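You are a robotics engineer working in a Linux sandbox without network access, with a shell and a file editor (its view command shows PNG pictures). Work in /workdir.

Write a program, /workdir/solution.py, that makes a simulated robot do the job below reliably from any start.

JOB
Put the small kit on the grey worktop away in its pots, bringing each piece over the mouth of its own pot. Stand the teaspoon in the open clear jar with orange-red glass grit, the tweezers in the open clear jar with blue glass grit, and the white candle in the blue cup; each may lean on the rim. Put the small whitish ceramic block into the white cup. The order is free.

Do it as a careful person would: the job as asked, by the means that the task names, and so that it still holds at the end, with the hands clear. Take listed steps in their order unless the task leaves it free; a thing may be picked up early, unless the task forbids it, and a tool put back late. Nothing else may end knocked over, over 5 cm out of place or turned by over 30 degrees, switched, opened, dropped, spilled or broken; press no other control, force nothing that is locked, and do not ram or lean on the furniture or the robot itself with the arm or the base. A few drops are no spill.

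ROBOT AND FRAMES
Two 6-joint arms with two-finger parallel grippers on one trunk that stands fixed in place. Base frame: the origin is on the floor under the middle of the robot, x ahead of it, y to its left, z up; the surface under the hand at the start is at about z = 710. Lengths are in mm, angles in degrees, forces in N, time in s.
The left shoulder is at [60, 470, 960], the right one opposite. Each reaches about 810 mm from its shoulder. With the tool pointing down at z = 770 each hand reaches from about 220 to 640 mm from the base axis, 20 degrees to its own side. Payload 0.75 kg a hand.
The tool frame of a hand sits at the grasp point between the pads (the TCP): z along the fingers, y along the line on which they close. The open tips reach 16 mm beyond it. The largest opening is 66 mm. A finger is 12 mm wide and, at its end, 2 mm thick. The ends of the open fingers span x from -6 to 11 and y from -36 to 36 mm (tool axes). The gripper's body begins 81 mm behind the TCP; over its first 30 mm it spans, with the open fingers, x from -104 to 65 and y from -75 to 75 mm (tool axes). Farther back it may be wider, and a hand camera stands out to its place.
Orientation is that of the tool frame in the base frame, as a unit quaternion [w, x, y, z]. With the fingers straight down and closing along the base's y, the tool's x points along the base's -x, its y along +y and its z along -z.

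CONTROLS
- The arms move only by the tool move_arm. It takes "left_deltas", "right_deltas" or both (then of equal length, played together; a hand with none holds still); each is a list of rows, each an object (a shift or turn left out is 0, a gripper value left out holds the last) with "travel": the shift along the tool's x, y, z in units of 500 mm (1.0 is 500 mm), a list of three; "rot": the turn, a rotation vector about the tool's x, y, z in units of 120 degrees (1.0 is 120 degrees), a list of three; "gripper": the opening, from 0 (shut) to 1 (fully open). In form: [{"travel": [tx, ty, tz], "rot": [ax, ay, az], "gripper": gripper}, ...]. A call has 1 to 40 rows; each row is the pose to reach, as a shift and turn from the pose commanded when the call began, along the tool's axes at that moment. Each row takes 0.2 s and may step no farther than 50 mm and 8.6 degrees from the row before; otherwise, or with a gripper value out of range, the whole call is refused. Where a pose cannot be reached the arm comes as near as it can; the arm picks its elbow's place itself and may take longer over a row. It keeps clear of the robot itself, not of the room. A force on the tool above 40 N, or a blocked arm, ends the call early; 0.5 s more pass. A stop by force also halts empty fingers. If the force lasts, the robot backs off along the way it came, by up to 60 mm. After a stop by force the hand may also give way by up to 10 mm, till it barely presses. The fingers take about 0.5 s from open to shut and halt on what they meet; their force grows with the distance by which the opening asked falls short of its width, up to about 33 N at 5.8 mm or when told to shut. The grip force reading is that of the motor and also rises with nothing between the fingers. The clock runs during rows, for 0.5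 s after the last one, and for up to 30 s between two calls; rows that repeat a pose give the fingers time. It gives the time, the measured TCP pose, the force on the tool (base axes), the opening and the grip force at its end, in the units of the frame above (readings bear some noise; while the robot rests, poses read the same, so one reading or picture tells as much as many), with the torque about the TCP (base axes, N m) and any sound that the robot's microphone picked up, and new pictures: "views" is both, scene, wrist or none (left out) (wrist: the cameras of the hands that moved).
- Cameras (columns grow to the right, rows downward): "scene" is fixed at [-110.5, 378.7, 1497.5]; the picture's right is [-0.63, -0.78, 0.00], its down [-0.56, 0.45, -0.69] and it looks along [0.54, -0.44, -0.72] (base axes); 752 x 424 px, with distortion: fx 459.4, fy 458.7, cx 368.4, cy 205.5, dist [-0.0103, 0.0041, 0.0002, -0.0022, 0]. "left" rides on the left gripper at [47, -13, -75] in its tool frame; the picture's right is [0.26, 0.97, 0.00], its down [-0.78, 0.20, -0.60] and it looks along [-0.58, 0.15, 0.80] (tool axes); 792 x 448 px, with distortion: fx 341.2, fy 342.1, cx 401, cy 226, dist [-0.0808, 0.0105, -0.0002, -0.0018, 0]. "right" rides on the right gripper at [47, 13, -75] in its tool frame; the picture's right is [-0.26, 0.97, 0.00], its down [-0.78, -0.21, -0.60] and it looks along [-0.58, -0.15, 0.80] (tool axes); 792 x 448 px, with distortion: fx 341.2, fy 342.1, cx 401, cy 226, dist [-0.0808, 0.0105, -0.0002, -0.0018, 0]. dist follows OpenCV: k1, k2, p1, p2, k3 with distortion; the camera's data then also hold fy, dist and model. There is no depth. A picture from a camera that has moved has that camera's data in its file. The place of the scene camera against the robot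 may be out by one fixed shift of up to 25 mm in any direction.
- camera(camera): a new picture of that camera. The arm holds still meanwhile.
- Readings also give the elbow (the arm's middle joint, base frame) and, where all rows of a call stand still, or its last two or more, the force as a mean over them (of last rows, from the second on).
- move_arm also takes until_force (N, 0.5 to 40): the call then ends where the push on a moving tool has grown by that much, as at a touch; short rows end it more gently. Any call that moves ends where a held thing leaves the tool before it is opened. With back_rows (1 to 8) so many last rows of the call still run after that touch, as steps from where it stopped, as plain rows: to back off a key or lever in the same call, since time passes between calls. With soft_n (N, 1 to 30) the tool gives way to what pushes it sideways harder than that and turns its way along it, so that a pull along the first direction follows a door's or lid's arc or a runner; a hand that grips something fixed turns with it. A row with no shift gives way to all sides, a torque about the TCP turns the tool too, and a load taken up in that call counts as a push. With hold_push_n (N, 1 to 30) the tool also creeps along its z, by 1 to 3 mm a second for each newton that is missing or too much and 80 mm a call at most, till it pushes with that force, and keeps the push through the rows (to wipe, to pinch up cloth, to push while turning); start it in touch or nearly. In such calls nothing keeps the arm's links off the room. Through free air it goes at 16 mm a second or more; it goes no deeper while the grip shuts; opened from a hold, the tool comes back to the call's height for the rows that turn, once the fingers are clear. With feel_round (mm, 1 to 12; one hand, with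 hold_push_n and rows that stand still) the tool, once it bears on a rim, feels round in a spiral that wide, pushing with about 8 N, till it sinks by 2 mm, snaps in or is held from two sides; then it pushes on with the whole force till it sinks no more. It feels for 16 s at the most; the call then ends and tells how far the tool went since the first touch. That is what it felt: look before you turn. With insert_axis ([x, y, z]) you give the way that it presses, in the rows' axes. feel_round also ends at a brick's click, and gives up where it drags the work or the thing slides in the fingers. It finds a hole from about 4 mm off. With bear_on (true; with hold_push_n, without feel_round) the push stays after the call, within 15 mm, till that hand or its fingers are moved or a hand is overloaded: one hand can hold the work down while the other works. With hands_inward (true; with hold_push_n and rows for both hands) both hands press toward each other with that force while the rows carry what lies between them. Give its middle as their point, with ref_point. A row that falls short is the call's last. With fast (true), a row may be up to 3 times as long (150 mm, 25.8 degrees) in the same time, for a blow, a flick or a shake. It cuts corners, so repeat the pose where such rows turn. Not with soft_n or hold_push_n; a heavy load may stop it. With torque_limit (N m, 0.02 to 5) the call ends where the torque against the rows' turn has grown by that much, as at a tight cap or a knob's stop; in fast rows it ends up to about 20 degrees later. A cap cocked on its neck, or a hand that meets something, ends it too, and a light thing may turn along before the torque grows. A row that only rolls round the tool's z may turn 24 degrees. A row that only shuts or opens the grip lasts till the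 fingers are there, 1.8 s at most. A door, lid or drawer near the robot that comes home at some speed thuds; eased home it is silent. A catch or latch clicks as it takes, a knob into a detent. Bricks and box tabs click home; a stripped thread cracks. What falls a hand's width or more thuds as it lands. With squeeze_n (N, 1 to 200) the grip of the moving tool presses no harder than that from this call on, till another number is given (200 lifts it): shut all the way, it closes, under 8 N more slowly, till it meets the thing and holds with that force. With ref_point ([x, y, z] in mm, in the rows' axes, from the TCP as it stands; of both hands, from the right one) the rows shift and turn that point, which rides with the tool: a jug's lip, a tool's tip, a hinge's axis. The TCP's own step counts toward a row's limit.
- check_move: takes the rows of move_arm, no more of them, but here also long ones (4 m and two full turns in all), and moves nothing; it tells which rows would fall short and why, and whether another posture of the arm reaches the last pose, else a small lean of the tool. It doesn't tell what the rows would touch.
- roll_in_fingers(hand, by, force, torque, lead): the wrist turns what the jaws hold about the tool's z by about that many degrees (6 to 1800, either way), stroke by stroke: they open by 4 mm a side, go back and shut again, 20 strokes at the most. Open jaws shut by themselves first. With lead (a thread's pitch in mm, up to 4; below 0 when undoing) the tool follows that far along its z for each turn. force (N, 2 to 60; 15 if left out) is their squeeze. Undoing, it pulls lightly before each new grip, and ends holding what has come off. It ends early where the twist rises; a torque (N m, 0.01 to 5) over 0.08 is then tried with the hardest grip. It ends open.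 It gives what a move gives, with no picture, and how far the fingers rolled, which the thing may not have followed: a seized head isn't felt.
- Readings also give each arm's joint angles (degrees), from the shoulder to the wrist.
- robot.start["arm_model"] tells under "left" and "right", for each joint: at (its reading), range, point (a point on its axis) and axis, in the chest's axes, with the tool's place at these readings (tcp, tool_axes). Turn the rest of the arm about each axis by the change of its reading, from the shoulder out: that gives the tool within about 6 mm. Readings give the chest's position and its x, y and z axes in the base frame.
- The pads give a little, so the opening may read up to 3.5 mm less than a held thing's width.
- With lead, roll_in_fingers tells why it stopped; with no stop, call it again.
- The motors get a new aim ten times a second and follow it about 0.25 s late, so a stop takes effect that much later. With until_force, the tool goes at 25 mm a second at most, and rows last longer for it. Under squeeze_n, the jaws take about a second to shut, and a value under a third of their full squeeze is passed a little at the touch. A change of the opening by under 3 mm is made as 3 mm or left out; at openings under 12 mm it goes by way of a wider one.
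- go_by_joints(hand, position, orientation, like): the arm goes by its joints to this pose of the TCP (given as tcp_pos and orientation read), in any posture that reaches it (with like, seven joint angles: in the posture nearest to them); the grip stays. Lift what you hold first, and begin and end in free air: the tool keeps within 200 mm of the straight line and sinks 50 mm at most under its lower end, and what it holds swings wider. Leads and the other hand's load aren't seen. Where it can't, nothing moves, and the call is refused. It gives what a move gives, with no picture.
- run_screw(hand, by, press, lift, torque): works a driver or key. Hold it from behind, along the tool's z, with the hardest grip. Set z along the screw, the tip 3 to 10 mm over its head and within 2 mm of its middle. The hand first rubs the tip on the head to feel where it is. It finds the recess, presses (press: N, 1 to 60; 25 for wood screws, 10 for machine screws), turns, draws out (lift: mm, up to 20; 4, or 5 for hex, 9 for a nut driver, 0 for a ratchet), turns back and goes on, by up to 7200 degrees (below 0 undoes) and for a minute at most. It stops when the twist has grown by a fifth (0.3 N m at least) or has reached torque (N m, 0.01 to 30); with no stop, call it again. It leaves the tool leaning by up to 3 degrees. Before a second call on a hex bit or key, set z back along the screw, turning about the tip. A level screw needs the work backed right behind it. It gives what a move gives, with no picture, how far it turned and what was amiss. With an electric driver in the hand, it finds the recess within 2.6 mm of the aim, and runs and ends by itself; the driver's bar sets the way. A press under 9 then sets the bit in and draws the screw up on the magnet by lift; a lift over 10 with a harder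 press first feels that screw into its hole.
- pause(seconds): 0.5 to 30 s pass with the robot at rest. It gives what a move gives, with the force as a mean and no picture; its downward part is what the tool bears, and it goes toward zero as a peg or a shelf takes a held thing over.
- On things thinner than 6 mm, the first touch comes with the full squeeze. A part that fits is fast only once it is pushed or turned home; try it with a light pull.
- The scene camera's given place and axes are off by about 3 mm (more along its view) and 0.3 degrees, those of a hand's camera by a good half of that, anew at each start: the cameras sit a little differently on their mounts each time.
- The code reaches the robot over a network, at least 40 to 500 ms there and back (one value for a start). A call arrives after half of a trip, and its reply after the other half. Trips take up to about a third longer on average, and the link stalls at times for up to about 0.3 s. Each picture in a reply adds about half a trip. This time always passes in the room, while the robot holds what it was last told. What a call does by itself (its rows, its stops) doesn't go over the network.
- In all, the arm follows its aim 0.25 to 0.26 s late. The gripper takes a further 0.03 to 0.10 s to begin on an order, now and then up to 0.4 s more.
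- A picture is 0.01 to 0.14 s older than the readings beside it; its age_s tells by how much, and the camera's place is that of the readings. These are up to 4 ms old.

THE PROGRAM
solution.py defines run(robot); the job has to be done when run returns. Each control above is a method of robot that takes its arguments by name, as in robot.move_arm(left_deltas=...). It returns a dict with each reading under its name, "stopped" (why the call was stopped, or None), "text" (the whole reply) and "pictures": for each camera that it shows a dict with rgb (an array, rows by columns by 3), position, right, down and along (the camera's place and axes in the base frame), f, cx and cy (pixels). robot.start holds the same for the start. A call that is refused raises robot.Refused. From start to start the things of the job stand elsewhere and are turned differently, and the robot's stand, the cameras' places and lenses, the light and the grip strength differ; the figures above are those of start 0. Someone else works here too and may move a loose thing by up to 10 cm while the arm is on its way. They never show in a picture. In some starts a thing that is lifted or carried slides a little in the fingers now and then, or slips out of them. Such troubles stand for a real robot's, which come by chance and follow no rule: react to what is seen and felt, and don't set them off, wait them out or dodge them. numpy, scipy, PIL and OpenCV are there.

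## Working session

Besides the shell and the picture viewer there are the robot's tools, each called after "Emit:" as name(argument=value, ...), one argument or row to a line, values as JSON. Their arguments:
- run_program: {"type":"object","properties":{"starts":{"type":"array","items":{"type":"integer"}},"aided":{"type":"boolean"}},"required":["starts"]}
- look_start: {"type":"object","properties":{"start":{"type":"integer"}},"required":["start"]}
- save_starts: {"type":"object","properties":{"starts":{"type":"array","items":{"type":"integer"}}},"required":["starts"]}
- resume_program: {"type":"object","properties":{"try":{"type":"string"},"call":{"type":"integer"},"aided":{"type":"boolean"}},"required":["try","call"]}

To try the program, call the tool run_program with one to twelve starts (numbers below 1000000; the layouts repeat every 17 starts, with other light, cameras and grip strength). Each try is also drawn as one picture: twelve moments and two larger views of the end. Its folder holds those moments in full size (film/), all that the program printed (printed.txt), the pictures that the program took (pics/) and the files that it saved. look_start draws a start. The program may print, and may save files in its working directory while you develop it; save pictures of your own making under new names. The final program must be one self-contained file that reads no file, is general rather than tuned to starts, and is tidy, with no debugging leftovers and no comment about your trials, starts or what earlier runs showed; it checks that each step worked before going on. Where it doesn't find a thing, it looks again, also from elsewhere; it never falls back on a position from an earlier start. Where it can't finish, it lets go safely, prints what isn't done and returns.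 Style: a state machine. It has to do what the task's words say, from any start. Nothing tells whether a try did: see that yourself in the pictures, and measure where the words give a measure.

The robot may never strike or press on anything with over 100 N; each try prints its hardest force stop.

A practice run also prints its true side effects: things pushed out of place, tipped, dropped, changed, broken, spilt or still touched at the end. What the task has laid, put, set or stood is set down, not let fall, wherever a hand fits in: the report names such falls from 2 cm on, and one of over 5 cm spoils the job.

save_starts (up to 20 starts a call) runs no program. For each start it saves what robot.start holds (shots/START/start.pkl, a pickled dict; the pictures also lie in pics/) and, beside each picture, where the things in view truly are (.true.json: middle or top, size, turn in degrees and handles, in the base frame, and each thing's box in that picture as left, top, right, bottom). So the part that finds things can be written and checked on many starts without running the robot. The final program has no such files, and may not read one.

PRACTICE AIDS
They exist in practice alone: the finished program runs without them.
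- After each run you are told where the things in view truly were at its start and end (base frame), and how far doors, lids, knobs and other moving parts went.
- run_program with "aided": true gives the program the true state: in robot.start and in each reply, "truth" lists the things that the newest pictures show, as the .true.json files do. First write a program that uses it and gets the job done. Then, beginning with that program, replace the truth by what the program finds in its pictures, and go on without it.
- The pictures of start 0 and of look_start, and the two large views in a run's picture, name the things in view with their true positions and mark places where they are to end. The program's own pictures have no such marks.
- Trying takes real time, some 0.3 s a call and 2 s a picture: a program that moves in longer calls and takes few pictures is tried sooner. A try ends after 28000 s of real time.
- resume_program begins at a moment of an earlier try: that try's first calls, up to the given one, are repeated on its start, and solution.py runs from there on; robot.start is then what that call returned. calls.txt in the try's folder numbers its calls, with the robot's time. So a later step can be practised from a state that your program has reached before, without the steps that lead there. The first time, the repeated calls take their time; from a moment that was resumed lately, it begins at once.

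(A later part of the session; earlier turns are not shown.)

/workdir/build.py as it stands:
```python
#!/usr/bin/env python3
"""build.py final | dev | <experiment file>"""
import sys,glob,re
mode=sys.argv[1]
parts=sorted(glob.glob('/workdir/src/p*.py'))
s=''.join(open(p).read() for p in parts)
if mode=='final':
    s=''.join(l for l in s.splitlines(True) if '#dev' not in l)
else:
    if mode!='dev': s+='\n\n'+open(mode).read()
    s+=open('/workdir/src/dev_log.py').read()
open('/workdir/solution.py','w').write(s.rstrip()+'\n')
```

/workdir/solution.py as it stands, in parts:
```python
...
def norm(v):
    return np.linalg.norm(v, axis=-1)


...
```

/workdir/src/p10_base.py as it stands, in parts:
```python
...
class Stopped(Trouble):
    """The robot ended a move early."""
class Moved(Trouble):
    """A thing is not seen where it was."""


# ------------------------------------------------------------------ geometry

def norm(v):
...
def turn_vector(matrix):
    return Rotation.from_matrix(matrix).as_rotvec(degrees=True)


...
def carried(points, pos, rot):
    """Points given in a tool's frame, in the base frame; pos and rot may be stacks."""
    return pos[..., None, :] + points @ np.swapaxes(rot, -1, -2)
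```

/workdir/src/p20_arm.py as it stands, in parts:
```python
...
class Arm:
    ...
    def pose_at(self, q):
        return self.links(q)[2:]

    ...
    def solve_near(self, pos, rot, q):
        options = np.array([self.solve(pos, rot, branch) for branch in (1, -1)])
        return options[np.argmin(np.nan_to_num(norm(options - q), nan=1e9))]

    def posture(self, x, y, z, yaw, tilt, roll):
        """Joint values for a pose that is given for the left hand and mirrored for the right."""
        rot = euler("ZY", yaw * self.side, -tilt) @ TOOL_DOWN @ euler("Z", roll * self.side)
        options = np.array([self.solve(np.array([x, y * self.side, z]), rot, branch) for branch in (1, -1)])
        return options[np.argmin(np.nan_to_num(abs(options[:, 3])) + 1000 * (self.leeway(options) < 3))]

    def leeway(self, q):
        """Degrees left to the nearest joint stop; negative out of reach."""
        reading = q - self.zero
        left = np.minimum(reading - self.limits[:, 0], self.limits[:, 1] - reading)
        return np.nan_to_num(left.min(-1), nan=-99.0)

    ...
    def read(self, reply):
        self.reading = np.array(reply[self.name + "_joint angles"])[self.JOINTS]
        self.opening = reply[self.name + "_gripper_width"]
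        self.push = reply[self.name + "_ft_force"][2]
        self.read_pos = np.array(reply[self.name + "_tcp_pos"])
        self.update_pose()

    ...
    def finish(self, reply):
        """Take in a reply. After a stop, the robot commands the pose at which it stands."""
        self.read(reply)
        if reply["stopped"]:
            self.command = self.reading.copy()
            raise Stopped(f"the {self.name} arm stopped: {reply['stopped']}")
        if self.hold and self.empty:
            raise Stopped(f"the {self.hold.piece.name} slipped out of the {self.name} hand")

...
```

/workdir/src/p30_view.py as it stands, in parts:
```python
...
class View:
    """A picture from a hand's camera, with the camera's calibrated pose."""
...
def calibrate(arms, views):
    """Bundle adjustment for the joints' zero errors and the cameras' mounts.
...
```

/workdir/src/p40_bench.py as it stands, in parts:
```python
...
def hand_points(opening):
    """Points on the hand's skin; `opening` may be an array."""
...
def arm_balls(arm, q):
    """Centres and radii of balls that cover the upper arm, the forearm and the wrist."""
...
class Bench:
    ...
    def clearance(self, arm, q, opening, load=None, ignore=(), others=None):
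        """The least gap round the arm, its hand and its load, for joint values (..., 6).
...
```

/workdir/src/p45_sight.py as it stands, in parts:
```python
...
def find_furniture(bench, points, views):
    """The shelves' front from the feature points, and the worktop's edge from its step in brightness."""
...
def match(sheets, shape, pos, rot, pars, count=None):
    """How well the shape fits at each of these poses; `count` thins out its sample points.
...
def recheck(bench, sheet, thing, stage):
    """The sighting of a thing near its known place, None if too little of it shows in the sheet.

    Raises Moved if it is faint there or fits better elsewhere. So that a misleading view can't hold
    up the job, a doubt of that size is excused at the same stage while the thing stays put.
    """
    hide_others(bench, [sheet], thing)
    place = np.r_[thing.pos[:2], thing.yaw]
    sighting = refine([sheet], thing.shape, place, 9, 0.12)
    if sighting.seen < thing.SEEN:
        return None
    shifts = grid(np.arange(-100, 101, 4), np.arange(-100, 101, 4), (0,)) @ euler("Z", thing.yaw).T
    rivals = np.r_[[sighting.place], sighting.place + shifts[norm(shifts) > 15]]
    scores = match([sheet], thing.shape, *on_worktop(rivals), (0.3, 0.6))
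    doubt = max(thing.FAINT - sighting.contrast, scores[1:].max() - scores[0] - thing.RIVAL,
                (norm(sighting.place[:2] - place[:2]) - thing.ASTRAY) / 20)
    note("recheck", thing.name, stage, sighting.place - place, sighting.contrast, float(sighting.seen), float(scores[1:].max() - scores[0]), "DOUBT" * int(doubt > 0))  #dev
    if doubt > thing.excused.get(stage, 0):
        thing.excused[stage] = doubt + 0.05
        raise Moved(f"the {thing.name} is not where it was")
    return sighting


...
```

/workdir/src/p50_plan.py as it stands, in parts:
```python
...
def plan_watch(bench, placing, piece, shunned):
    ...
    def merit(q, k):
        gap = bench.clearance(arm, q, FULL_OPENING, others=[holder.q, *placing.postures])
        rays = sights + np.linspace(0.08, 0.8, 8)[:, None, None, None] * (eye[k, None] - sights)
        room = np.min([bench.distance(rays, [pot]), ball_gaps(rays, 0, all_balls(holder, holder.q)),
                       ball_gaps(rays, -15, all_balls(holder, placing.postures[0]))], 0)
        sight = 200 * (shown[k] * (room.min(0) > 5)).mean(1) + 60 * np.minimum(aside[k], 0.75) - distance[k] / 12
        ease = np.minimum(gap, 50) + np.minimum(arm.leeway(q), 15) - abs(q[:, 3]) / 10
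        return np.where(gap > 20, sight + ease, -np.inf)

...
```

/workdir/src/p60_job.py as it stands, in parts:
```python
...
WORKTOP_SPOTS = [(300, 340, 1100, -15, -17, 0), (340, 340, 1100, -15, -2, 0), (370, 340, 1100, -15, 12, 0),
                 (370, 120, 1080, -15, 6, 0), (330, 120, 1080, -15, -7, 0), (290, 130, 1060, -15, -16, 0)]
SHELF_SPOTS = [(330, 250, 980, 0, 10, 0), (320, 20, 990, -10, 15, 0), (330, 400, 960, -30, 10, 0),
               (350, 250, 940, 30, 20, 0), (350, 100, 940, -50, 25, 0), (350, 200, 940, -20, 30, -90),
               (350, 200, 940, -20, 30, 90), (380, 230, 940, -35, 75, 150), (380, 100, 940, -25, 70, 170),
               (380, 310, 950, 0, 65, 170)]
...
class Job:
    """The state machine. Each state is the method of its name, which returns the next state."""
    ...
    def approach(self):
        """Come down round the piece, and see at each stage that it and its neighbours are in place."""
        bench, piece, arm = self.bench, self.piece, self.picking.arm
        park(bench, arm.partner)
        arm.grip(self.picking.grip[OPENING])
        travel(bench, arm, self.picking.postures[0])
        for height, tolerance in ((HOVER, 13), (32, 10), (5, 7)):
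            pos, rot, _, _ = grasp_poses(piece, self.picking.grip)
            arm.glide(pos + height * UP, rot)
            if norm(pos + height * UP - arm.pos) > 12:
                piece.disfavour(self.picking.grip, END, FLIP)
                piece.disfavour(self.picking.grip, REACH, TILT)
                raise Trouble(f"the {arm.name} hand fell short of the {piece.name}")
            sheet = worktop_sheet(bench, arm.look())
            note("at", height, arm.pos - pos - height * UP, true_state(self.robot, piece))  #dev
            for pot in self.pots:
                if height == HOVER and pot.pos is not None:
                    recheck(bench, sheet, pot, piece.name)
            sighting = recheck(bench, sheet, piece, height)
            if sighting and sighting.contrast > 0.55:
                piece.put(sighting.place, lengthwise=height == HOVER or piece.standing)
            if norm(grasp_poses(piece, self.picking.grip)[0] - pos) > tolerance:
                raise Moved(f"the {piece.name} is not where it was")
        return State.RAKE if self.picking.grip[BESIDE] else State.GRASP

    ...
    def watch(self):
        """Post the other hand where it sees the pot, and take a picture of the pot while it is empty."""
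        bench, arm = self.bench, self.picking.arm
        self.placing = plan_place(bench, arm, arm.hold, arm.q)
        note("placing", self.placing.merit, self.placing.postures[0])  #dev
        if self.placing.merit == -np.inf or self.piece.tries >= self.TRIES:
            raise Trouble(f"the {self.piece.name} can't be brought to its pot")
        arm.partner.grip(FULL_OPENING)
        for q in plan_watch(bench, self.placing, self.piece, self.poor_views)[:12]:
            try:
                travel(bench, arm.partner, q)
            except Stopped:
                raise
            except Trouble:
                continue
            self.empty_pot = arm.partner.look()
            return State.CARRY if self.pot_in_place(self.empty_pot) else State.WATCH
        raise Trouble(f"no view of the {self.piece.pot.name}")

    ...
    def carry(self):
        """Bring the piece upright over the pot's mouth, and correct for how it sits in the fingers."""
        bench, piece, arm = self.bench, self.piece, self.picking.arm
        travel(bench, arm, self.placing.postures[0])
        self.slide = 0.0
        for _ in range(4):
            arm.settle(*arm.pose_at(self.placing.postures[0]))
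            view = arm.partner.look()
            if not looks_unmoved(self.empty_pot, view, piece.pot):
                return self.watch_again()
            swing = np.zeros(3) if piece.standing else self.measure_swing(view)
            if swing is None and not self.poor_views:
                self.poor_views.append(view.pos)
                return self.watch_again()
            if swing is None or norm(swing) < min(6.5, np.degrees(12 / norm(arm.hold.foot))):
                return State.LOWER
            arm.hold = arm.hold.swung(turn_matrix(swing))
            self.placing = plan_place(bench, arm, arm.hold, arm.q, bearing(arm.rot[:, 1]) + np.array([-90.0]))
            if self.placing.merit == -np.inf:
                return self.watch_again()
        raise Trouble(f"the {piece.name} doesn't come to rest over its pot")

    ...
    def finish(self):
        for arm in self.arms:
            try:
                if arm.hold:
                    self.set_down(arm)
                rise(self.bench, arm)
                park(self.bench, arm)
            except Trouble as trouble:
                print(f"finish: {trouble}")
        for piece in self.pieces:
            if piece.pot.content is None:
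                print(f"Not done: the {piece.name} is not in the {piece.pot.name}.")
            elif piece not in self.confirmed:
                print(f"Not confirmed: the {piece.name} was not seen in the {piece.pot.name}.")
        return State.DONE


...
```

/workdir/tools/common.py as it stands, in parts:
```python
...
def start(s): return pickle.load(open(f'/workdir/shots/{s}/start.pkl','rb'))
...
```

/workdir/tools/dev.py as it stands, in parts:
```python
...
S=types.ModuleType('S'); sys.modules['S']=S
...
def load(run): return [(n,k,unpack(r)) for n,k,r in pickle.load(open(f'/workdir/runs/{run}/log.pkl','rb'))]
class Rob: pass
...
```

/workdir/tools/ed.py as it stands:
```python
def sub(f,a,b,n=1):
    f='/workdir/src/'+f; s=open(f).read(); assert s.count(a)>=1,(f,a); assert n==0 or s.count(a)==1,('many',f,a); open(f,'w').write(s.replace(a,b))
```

View /workdir/view/a.png

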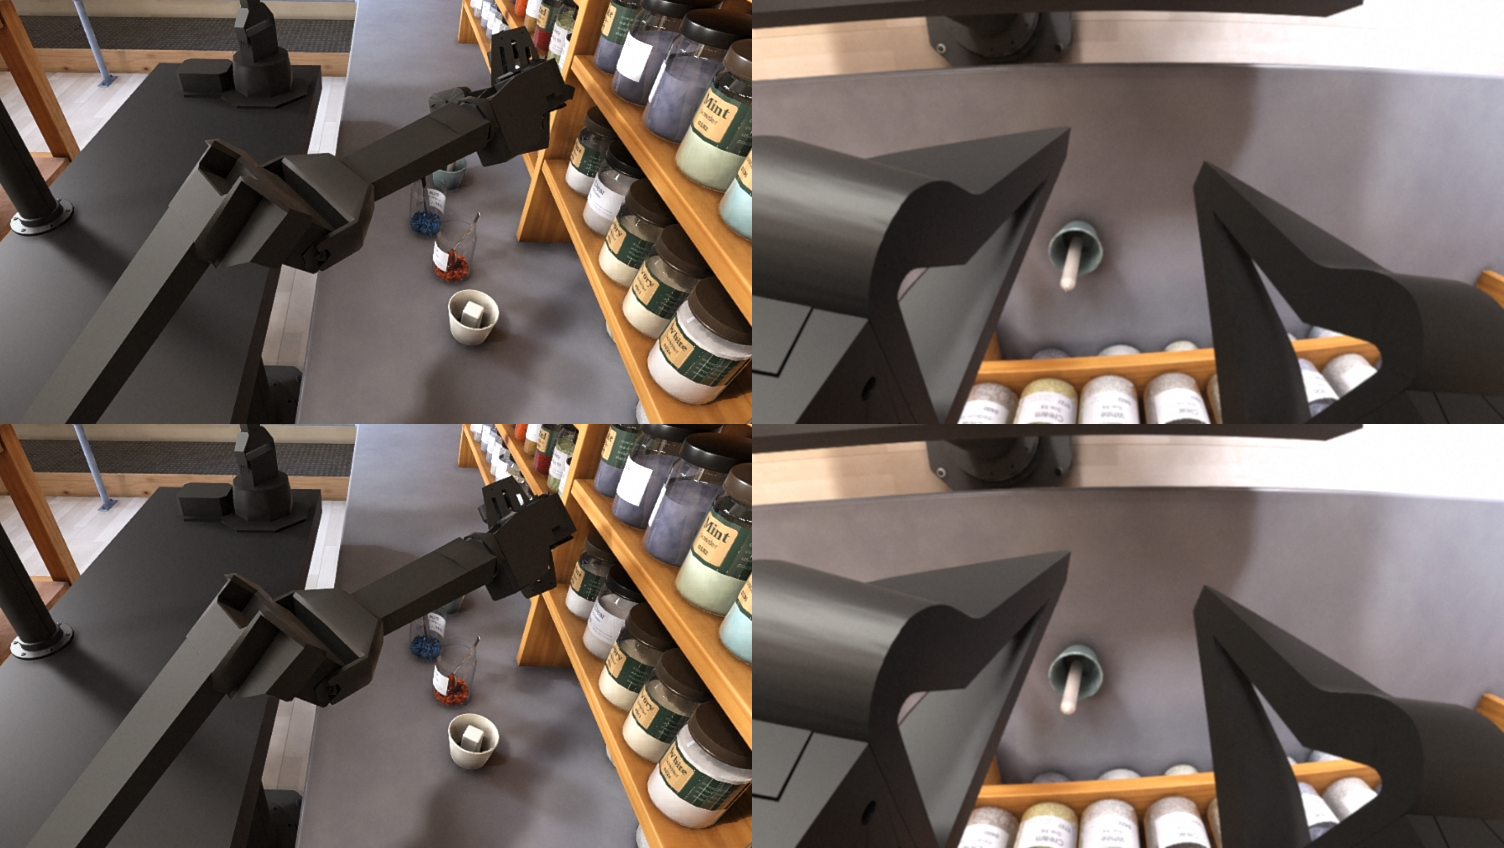

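Emit:
save_starts(
  starts=[1011],
)

```text
shots/1011: start.pkl, pics/000_scene.true.json, pics/000_right.true.json, pics/000_left.true.json
```

```bash
cd /workdir && export OMP_NUM_THREADS=1 && cat > tools/gap1011.py <<'E'
import sys; sys.path.insert(0,'/workdir/tools')
from dev import *
rob=Rob(); rob.start=pickle.load(open('/workdir/shots/1011/start.pkl','rb')); J=S.Job(rob); A={a.name:a for a in J.arms}
V=[a.camera for a in J.arms]
for a in J.arms: a.reading=a.home.copy()
F=sorted(f for f in glob.glob('/workdir/runs/021_start1011/pics/*.png') if '000_' not in f)[:32]
for i,f in enumerate(F):
    a=A[f.split('_')[-1][:-4]]; p=json.load(open(f[:-3]+'json')); p['rgb']=cv2.imread(f)[...,::-1]
    rot=S.Rotation.from_matrix(np.array([p['right'],p['down'],p['along']]).T).as_matrix()@a.camera.tool_rot.T
    pos=np.array(p['position'])-rot@a.camera.tool_pos
    spot=S.SHELF_SPOTS[i%10] if i<20 else S.WORKTOP_SPOTS[(i-20)%6]
    a.reading=a.solve_near(pos,rot,a.posture(*spot)); a.opening=66 if i<20 else 0; a.partner.reading=a.partner.home
    V.append(S.View(a,p))
pts=S.calibrate(J.arms,V); S.find_furniture(J.bench,pts,V[-12:]); a=A['right']
print('zero',a.zero,'shift',a.shift,'crank',a.crank,'shelf',J.bench.shelf_x)
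for r in ([39.7,52.3,33.6,-139.5,-60.2,3.0],[40.3,49.4,36.8,-132.4,-52.0,8.6]):
    r=np.array(r); q=r+a.zero; L=S.hand_points(66.); H=S.carried(L,*a.pose_at(q)); c,rad=S.arm_balls(a,q)
    print('hand max x',H[H[:,0].argmax()],'local',L[H[:,0].argmax()],'arm max x',(c[:,0]+rad).max(),'clear',J.bench.clearance(a,q,66.))
    Jm=np.array([np.r_[(a.pose_at(r+d)[0]-a.pose_at(r)[0])/1000,np.radians(S.turn_vector(a.pose_at(r+d)[1]@a.pose_at(r)[1].T))]/np.radians(1e-3) for d in 1e-3*np.eye(6)])
    print('force per Nm of joint\n',np.linalg.inv(Jm)[:3,:3].T)
near=pts[(abs(pts[:,1])<120)&(abs(pts[:,2]-1070)<80)]; print(np.sort(near[:,0])[:12])
E
python3 tools/gap1011.py 2>&1 | cut -c1-250 | head -30
```

```text
zero [-0.5 -0.1  0.1  2.4 -0.9  3.1] shift [ 0.8 -1.5  0. ] crank 11.229976498855429 shelf 602.4893098334279
hand max x [ 579.4   -5.7 1044.6] local [ 66.  25. -70.] arm max x 552.3340367368752 clear 23.128830111443108
force per Nm of joint
 [[ -1.1   1.3  -0. ]
 [  6.6   5.5   0.6]
 [-12.6 -10.5  -4.5]]
hand max x [ 578.    -5.  1066.7] local [ 66.  25. -70.] arm max x 548.1987657120048 clear 24.531874575686743
force per Nm of joint
 [[ -1.1   1.3  -0. ]
 [  5.8   4.9   0.5]
 [-10.9  -9.2  -4.3]]
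[]
```

```bash
cd /workdir; export OMP_NUM_THREADS=1; cat > tools/elbow.py <<'E'
import glob,pickle,numpy as np
rows=[]
for f in sorted(glob.glob('/workdir/runs/01[5-9]*/log.pkl')):
    try: L=pickle.load(open(f,'rb'))
    except Exception: continue
    lo=99
    for n,k,r in L[1:]:
        if n!='go_by_joints': continue
        h=k['hand']; b=r[h+'_joint angles'][3]-11.2; rows.append((b,np.linalg.norm(r[h+'_ft_force']))); lo=min(lo,b)
    print(f.split('/')[-2][4:],round(lo),end='; ')
print(); print(L[0][2]['arm_model']['left']['range'])
R=np.array(rows)
for a,b in [(0,10),(10,15),(15,20),(20,25),(25,30),(30,35),(35,40),(40,50),(50,70),(70,180)]:
    m=(R[:,0]>=a)&(R[:,0]<b)
    if m.any(): print(a,b,m.sum(),R[m,1].mean().round(1),R[m,1].max().round(1))
E
python3 tools/elbow.py | cut -c1-900 | head -20
```

```text
start19 44; start22 44; start24 44; start31 44; start36 44; start21 23; start25 4; start32 44; start33 17; start53 44; start70 44; start104 44; start121 35; start138 43; start18 35; start26 36; start27 44; start87 44; start121 31; start20 28; start23 28; start28 44; start29 42; start30 38; start34 44; start48 5; start121 37; start155 37; start172 38; start53 44; 
[[-175.0, 175.0], [-104.0, 70.0], [0.0, 0.0], [2.0, 178.0], [-175.0, 175.0], [-105.0, 126.0], [-175.0, 175.0]]
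0 10 2 10.2 11.9
15 20 2 29.2 29.3
20 25 4 11.2 26.2
25 30 5 23.2 29.3
30 35 3 31.0 31.6
35 40 28 29.0 32.0
40 50 473 24.8 29.6
50 70 791 20.4 28.0
70 180 3726 13.0 22.2
```

```bash
cd /workdir && python3 - <<'E'
import glob,re,collections
D=collections.defaultdict(list)
for f in sorted(glob.glob('runs/01[4-9]*/notes.txt')):
    cur=None
    for l in open(f):
        m=re.match(r'\[(\d+)\] STATE CHECK (\w+)',l)
        if m: cur=m[2]
        m=re.match(r'\[(\d+)\] check ([-\d.]+)',l)
        if m: D[cur].append((float(m[2]),f.split('/')[1].replace('_start',':'),int(m[1])))
for k,v in D.items(): print(k,len(v),sorted(v)[:12],'median',sorted(v)[len(v)//2][0])
E
ls runs/01[4-9]*/log.pkl | wc -l; sed -n 60,100p tools/dev.py | cut -c1-220
```

```text
tweezers 36 [(0.2, '014:10', 236), (0.27, '019:155', 283), (0.36, '016:70', 343), (0.37, '019:53', 282), (0.39, '018:23', 195), (0.42, '019:172', 284), (0.44, '018:28', 207), (0.47, '014:16', 191), (0.47, '015:22', 222), (0.47, '017:104', 222), (0.47, '018:30', 324), (0.47, '019:121', 283)] median 0.63
teaspoon 38 [(0.12, '015:22', 274), (0.24, '014:8', 220), (0.26, '018:23', 271), (0.3, '018:48', 321), (0.33, '018:121', 305), (0.33, '018:34', 240), (0.34, '015:31', 324), (0.34, '016:33', 404), (0.34, '017:18', 309), (0.35, '017:26', 361), (0.36, '017:121', 245), (0.37, '014:10', 481)] median 0.49
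block 38 [(0.16, '017:18', 184), (0.49, '014:16', 366), (0.5, '015:22', 140), (0.51, '016:32', 138), (0.57, '018:20', 137), (0.58, '019:172', 140), (0.59, '016:25', 142), (0.63, '018:48', 139), (0.64, '018:29', 142), (0.66, '015:31', 142), (0.68, '016:33', 142), (0.69, '017:138', 183)] median 0.74
candle 38 [(0.47, '014:13', 385), (0.47, '014:8', 420), (0.47, '016:33', 478), (0.47, '018:30', 429), (0.47, '019:53', 433), (0.48, '017:18', 401), (0.48, '018:121', 546), (0.48, '019:155', 512), (0.49, '014:15', 411), (0.49, '015:36', 352), (0.49, '016:25', 390), (0.49, '018:48', 423)] median 0.52
31
def cal(run,n=34):
    """log, arms, survey views, rest generator, with cached calibration"""
    log=load(run); arms,g=views(log); V=[v for _,v in zip(range(n),g)]
    f=f'/workdir/runs/{run}/cal.pkl'
    if os.path.exists(f):
        z,P,pts=pickle.load(open(f,'rb'))
        for a,e in zip(arms,z): a.set_errors(e)
        for v,(p,r) in zip(V,P): v.pos,v.rot=p,r; v.mask_robot()
    else:
        pts=S.calibrate(arms,V); pickle.dump(([np.r_[a.zero,a.mount,a.shift] for a in arms],[(v.pos,v.rot) for v in V],pts),open(f,'wb'))
    return log,arms,V,pts,g
def start_of(run): return int(run.split('start')[1])
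R8=['008_start%d'%s for s in (2,9,11,14,15,16,24)]
def replay(run):
    """log, arms and all views of a full run, with that run's own calibration"""
    log=load(run); X=pickle.load(open(f'/workdir/runs/{run}/extra.pkl','rb')); arms,g=views(log)
    for a,e in zip(arms,X['cal'][0]): a.set_errors(e)
    V={v.i:v for v in g if v.i>0}
    pieces,things=S.make_things(); b=S.Bench(arms,things); b.shelf_x,b.edge_x=X['cal'][1:]
    return log,arms,V,b,{t.name:t for t in b.things}
def draw(v,solids,im=None,col=(0,255,0)):
    im=v.rgb.copy() if im is None else im
    for s in solids: cv2.polylines(im,[cv2.convexHull((v.project(s)*16).round().astype(np.int32))],True,col,1,cv2.LINE_AA,4)
    return im
def data(run):
    sx,ex,out=pickle.load(open(f'/tmp/data/{run}.pkl','rb')); pieces,things=S.make_things(); b=S.Bench([],things); b.shelf_x,b.edge_x=sx,ex
    for o in out:
        vs=[]
        for d in o['views']: v=S.View.__new__(S.View); vars(v).update(d); vs.append(v)
        o['views']=vs
    return b,{t.name:t for t in b.things},out
def dataruns(): return sorted(f[:-4] for f in os.listdir('/tmp/data'))
```

```bash
cd /workdir && export OMP_NUM_THREADS=1 && cp -r src /tmp/src_final_v1 && python3 - <<'E'
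import sys; sys.path.insert(0,'tools')
from ed import sub
sub('p50_plan.py',"""        ease = np.minimum(gap, 50) + np.minimum(arm.leeway(q), 15) - abs(q[:, 3]) / 10
""","""        ease = (np.minimum(gap, 50) + np.minimum(arm.leeway(q), 15) - abs(q[:, 3]) / 10
                + 2 * np.minimum(q[:, 2] - arm.crank, 38))
""")
sub('p20_arm.py',"""        self.read(reply)
        if reply["stopped"]:
            self.command = self.reading.copy()
            raise Stopped(f"the {self.name} arm stopped: {reply['stopped']}")
""","""        self.read(reply)
        self.partner.read(reply)
        if reply["stopped"]:
            self.command = self.reading.copy()
            raise Stopped(reply["stopped"])
""")
sub('p45_sight.py','raise Moved(f"the {thing.name} is not where it was")','raise Moved(thing)')
sub('p60_job.py','raise Moved(f"the {piece.name} is not where it was")','raise Moved(piece)')
sub('p10_base.py','''    """A thing is not seen where it was."""
''','''    """A thing is not seen where it was."""

    def __init__(self, thing):
        super().__init__(f"the {thing.name} may have been moved")
''')
sub('p60_job.py',"""the {piece.name} doesn't come to rest over its pot""","""the {piece.name} didn't come to rest over the {piece.pot.name}""")
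sub('p60_job.py',"""can't be brought to its pot""","""can't be brought to the {self.piece.pot.name}""")
sub('p60_job.py',"""Not done: the {piece.name} is not in the {piece.pot.name}.""","""Not done: putting the {piece.name} into the {piece.pot.name}.""")
sub('p60_job.py',"""Not confirmed: the {piece.name} was not seen in the {piece.pot.name}.""","""Not confirmed by sight: the {piece.name}, let go in the {piece.pot.name}.""")
E
python3 tools/unused.py | tr '\n' ';'; awk 'length>120{print FNR": "length}' solution.py; diff /tmp/final_v1.py solution.py | head -60; timeout 560 python3 tools/plantest.py 0 1 2 3 4 5 6 7 8 9 10 11 12 13 14 15 16 2>&1 | cut -c1-260
```

```text
def survey;def choose;def approach;def rake;def grasp;def nudge;def lay;def watch;def carry;def release;def check;def recover;undefined set();42a43,45
>     def __init__(self, thing):
>         super().__init__(f"the {thing.name} may have been moved")
> 
275a279
>         self.partner.read(reply)
278c282
<             raise Stopped(f"the {self.name} arm stopped: {reply['stopped']}")
---
>             raise Stopped(reply["stopped"])
1021c1025
<         raise Moved(f"the {thing.name} is not where it was")
---
>         raise Moved(thing)
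1322c1326,1327
<         ease = np.minimum(gap, 50) + np.minimum(arm.leeway(q), 15) - abs(q[:, 3]) / 10
---
>         ease = (np.minimum(gap, 50) + np.minimum(arm.leeway(q), 15) - abs(q[:, 3]) / 10
>                 + 2 * np.minimum(q[:, 2] - arm.crank, 38))
1599c1604
<                 raise Moved(f"the {piece.name} is not where it was")
---
>                 raise Moved(piece)
1697c1702
<             raise Trouble(f"the {self.piece.name} can't be brought to its pot")
---
>             raise Trouble(f"the {self.piece.name} can't be brought to the {self.piece.pot.name}")
1748c1753
<         raise Trouble(f"the {piece.name} doesn't come to rest over its pot")
---
>         raise Trouble(f"the {piece.name} didn't come to rest over the {piece.pot.name}")
1838c1843
<                 print(f"Not done: the {piece.name} is not in the {piece.pot.name}.")
---
>                 print(f"Not done: putting the {piece.name} into the {piece.pot.name}.")
1840c1845
<                 print(f"Not confirmed: the {piece.name} was not seen in the {piece.pot.name}.")
---
>                 print(f"Not confirmed by sight: the {piece.name}, let go in the {piece.pot.name}.")
0 bloc r[ 0 48 0 0 1 46] 21 w305 12212 | twee l[ 0 150 10 0 0 33] 17 w1190 11311 | teas l[ 0 125 25 0 0 28] 18 w938 11211 | cand l[ 0 85 25 12 1 38] 18 w284 11211 13.1
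1 bloc r[ 1 48 0 0 1 46] 24 w232 11111 | twee l[ 1 128 20 0 0 28] 15 w903 11211 | teas r[ 0 125 25 0 0 28] 18 w750 11211 | cand l[ 0 85 25 12 1 38] 20 w605 11311 7.0
2 bloc r[ 0 48 0 0 1 46] 24 w287 11111 | twee l[ 0 108 32 0 1 60 -19] 6 NUDGE [-76 -22] 0 2 | twee r[ 0 150 15 0 1 33] 18 w1198 11211 | teas r[ 0 125 15 0 1 28] 12 w750 11211 | cand l[ 0 85 25 12 1 38] 20 w643 11211 7.1
3 bloc r[ 1 48 0 0 1 46] 22 w231 11211 | twee l[ 0 150 10 0 1 33] 18 w345 11311 | teas l[ 0 125 25 0 1 28] 16 w603 11411 | cand l[ 0 85 5 0 0 38] 17 w136 11311 5.7
4 bloc r[ 1 48 0 0 0 46] 24 w48 11111 | twee l[ 0 150 10 0 0 33] 15 w815 11411 | teas r[ 0 90 24 -10 0 28] 15 NUDGE [-22 38] 0 1 | teas r[ 0 125 25 0 1 28] 18 w498 21211 | cand l[ 0 65 0 0 1 38] 24 NUDGE [ 38 -22] 25 1 | cand l[ 0 85 25 0 1 38] 21 w256 12312 1
5 bloc r[ 1 48 0 0 1 46] 24 w496 11111 | twee l[ 0 90 0 0 1 30] 22 SHIFT->[310 35] 270 11 | twee l[ 0 150 15 0 0 33] 19 w1158 11311 | teas r[ 0 125 25 0 1 28] 18 w984 11311 | cand l[ 0 75 25 12 1 38] 8 w524 11211 8.9
6 bloc r[ 0 48 0 0 0 46] 22 w729 11111 | twee l[ 0 124 15 0 0 28] 14 w942 11411 | teas r[ 0 70 16 0 1 28] 22 NUDGE [38 22] 0 1 | teas r[ 0 125 25 0 1 28] 17 w771 11411 | cand l[ 0 65 0 0 1 38] 24 NUDGE [ 35 -60] 25 1 | cand l[ 0 85 25 0 1 38] 22 w153 11311 11.
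7 bloc r[ 0 48 0 0 1 46] 24 w166 11211 | twee l[ 0 150 10 0 0 33] 17 w877 11211 | teas r[ 0 70 -16 0 0 28] 20 SHIFT->[ 295 -105] 90 11 | teas r[ 0 125 25 0 1 28] 18 w681 11411 | cand l[ 0 30 0 0 1 38] 21 NUDGE [ 86 -50] 25 1 | cand l[ 0 85 25 0 1 38] 22 w81 11
8 bloc r[ 1 48 -8 0 0 46] 22 w514 11211 | twee l[ 0 124 20 0 0 28] 15 w1304 11311 | teas r[ 0 70 -24 0 0 28] 20 NUDGE [-60 -35] 25 1 | teas l[ 0 125 25 0 0 28] 17 w531 21311 | cand l[ 0 65 0 0 1 38] 24 NUDGE [ 35 -60] 25 1 | cand l[ 0 85 25 0 1 38] 22 w320 123
9 bloc r[ 0 48 0 0 1 46] 24 w583 11111 | twee l[ 0 42 0 0 0 30] 19 SHIFT->[380 245] 180 12 | twee l[ 0 150 15 0 1 33] 16 w409 11211 | teas l[ 0 125 25 0 0 28] 16 w731 21211 | cand l[ 0 65 0 0 1 38] 24 NUDGE [ 35 -60] 25 1 | cand l[ 0 85 25 0 1 38] 22 w109 1131
10 bloc r[ 0 48 0 0 0 46] 24 w642 11111 | twee l[ 0 150 15 0 0 33] 18 w1318 11211 | teas l[ 0 55 0 0 1 28] 19 NUDGE [45 0] 0 1 | teas l[ 0 125 25 0 0 28] 15 w675 31311 | cand l[ 0 65 0 0 1 38] 24 NUDGE [ 35 -60] 25 1 | cand l[ 0 85 25 0 1 38] 22 w130 11211 10.
11 bloc r[ 1 48 -8 0 0 46] 22 w692 11211 | twee l[ 0 150 15 0 1 33] 13 w835 11311 | teas r[ 0 125 25 0 1 28] 18 w842 11211 | cand l[ 0 85 25 12 1 38] 18 w335 11211 6.6
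12 bloc r[ 0 48 0 0 0 46] 21 w27 13112 | twee l[ 0 150 15 0 0 33] 19 w1457 11211 | teas r[ 0 125 25 0 0 28] 17 w510 11211 | cand l[ 0 85 25 12 1 38] 20 w369 11211 11.7
13 bloc r[ 0 48 8 0 1 46] 22 w790 11111 | twee l[ 1 128 20 0 1 28] 15 w753 11211 | teas r[ 0 125 25 0 0 28] 18 w1150 11211 | cand l[ 0 85 25 12 1 38] 18 w157 11211 8.2
14 bloc r[ 0 48 0 0 0 46] 24 w134 11211 | twee l[ 0 55 16 0 0 22] 6 SHIFT->[450 420] 330 13 | twee l[ 0 150 10 0 1 33] 17 w1202 11211 | teas r[ 0 125 15 0 0 28] 8 w1019 11211 | cand l[ 0 65 0 0 1 38] 24 NUDGE [ 35 -60] 25 1 | cand l[ 0 85 25 0 1 38] 22 w293 11
15 bloc r[ 0 48 0 0 1 46] 22 w210 11111 | twee l[ 0 55 0 0 0 22] 15 SHIFT->[380 420] 150 13 | twee l[ 0 150 10 0 0 33] 16 w672 11311 | teas l[ 0 70 16 0 1 28] 20 NUDGE [-35 -60] 0 1 | teas l[ 0 125 25 0 1 28] 17 w945 11211 | cand l[ 0 65 0 -10 1 38] 20 NUDGE [
16 bloc r[ 1 48 0 0 0 46] 20 w221 12111 | twee l[ 0 90 0 0 1 30] 20 SHIFT->[345 280] 30 12 | twee l[ 0 150 10 0 1 33] 16 w537 11211 | teas l[ 0 70 0 10 1 28] 18 NUDGE [-50 86] -25 1 | teas l[ 0 125 25 0 0 28] 17 w883 21411 | cand l[ 0 65 0 0 1 38] 24 NUDGE [ 3
```

```bash
cd /workdir && export OMP_NUM_THREADS=1 && (timeout 500 python3 tools/plantest.py 4 6 7 8 9 10 14 15 16 2>&1 | grep -c '!!\|LEFT\|Error'); python3 - <<'E'
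import glob,pickle,collections
C=collections.Counter()
for f in sorted(glob.glob('runs/01[89]*/log.pkl')):
    for n,k,r in pickle.load(open(f,'rb'))[1:]:
        C[n,bool(r.get('stopped')),all(h+x in r for h in('left','right') for x in('_joint angles','_gripper_width','_ft_force','_tcp_pos'))]+=1
print(C)
E
./build.py final && cp solution.py /tmp/final_v2.py
```

```text
0
Counter({('move_arm', False, True): 3132, ('go_by_joints', False, True): 2150, ('pause', False, True): 70, ('move_arm', True, True): 1})
```

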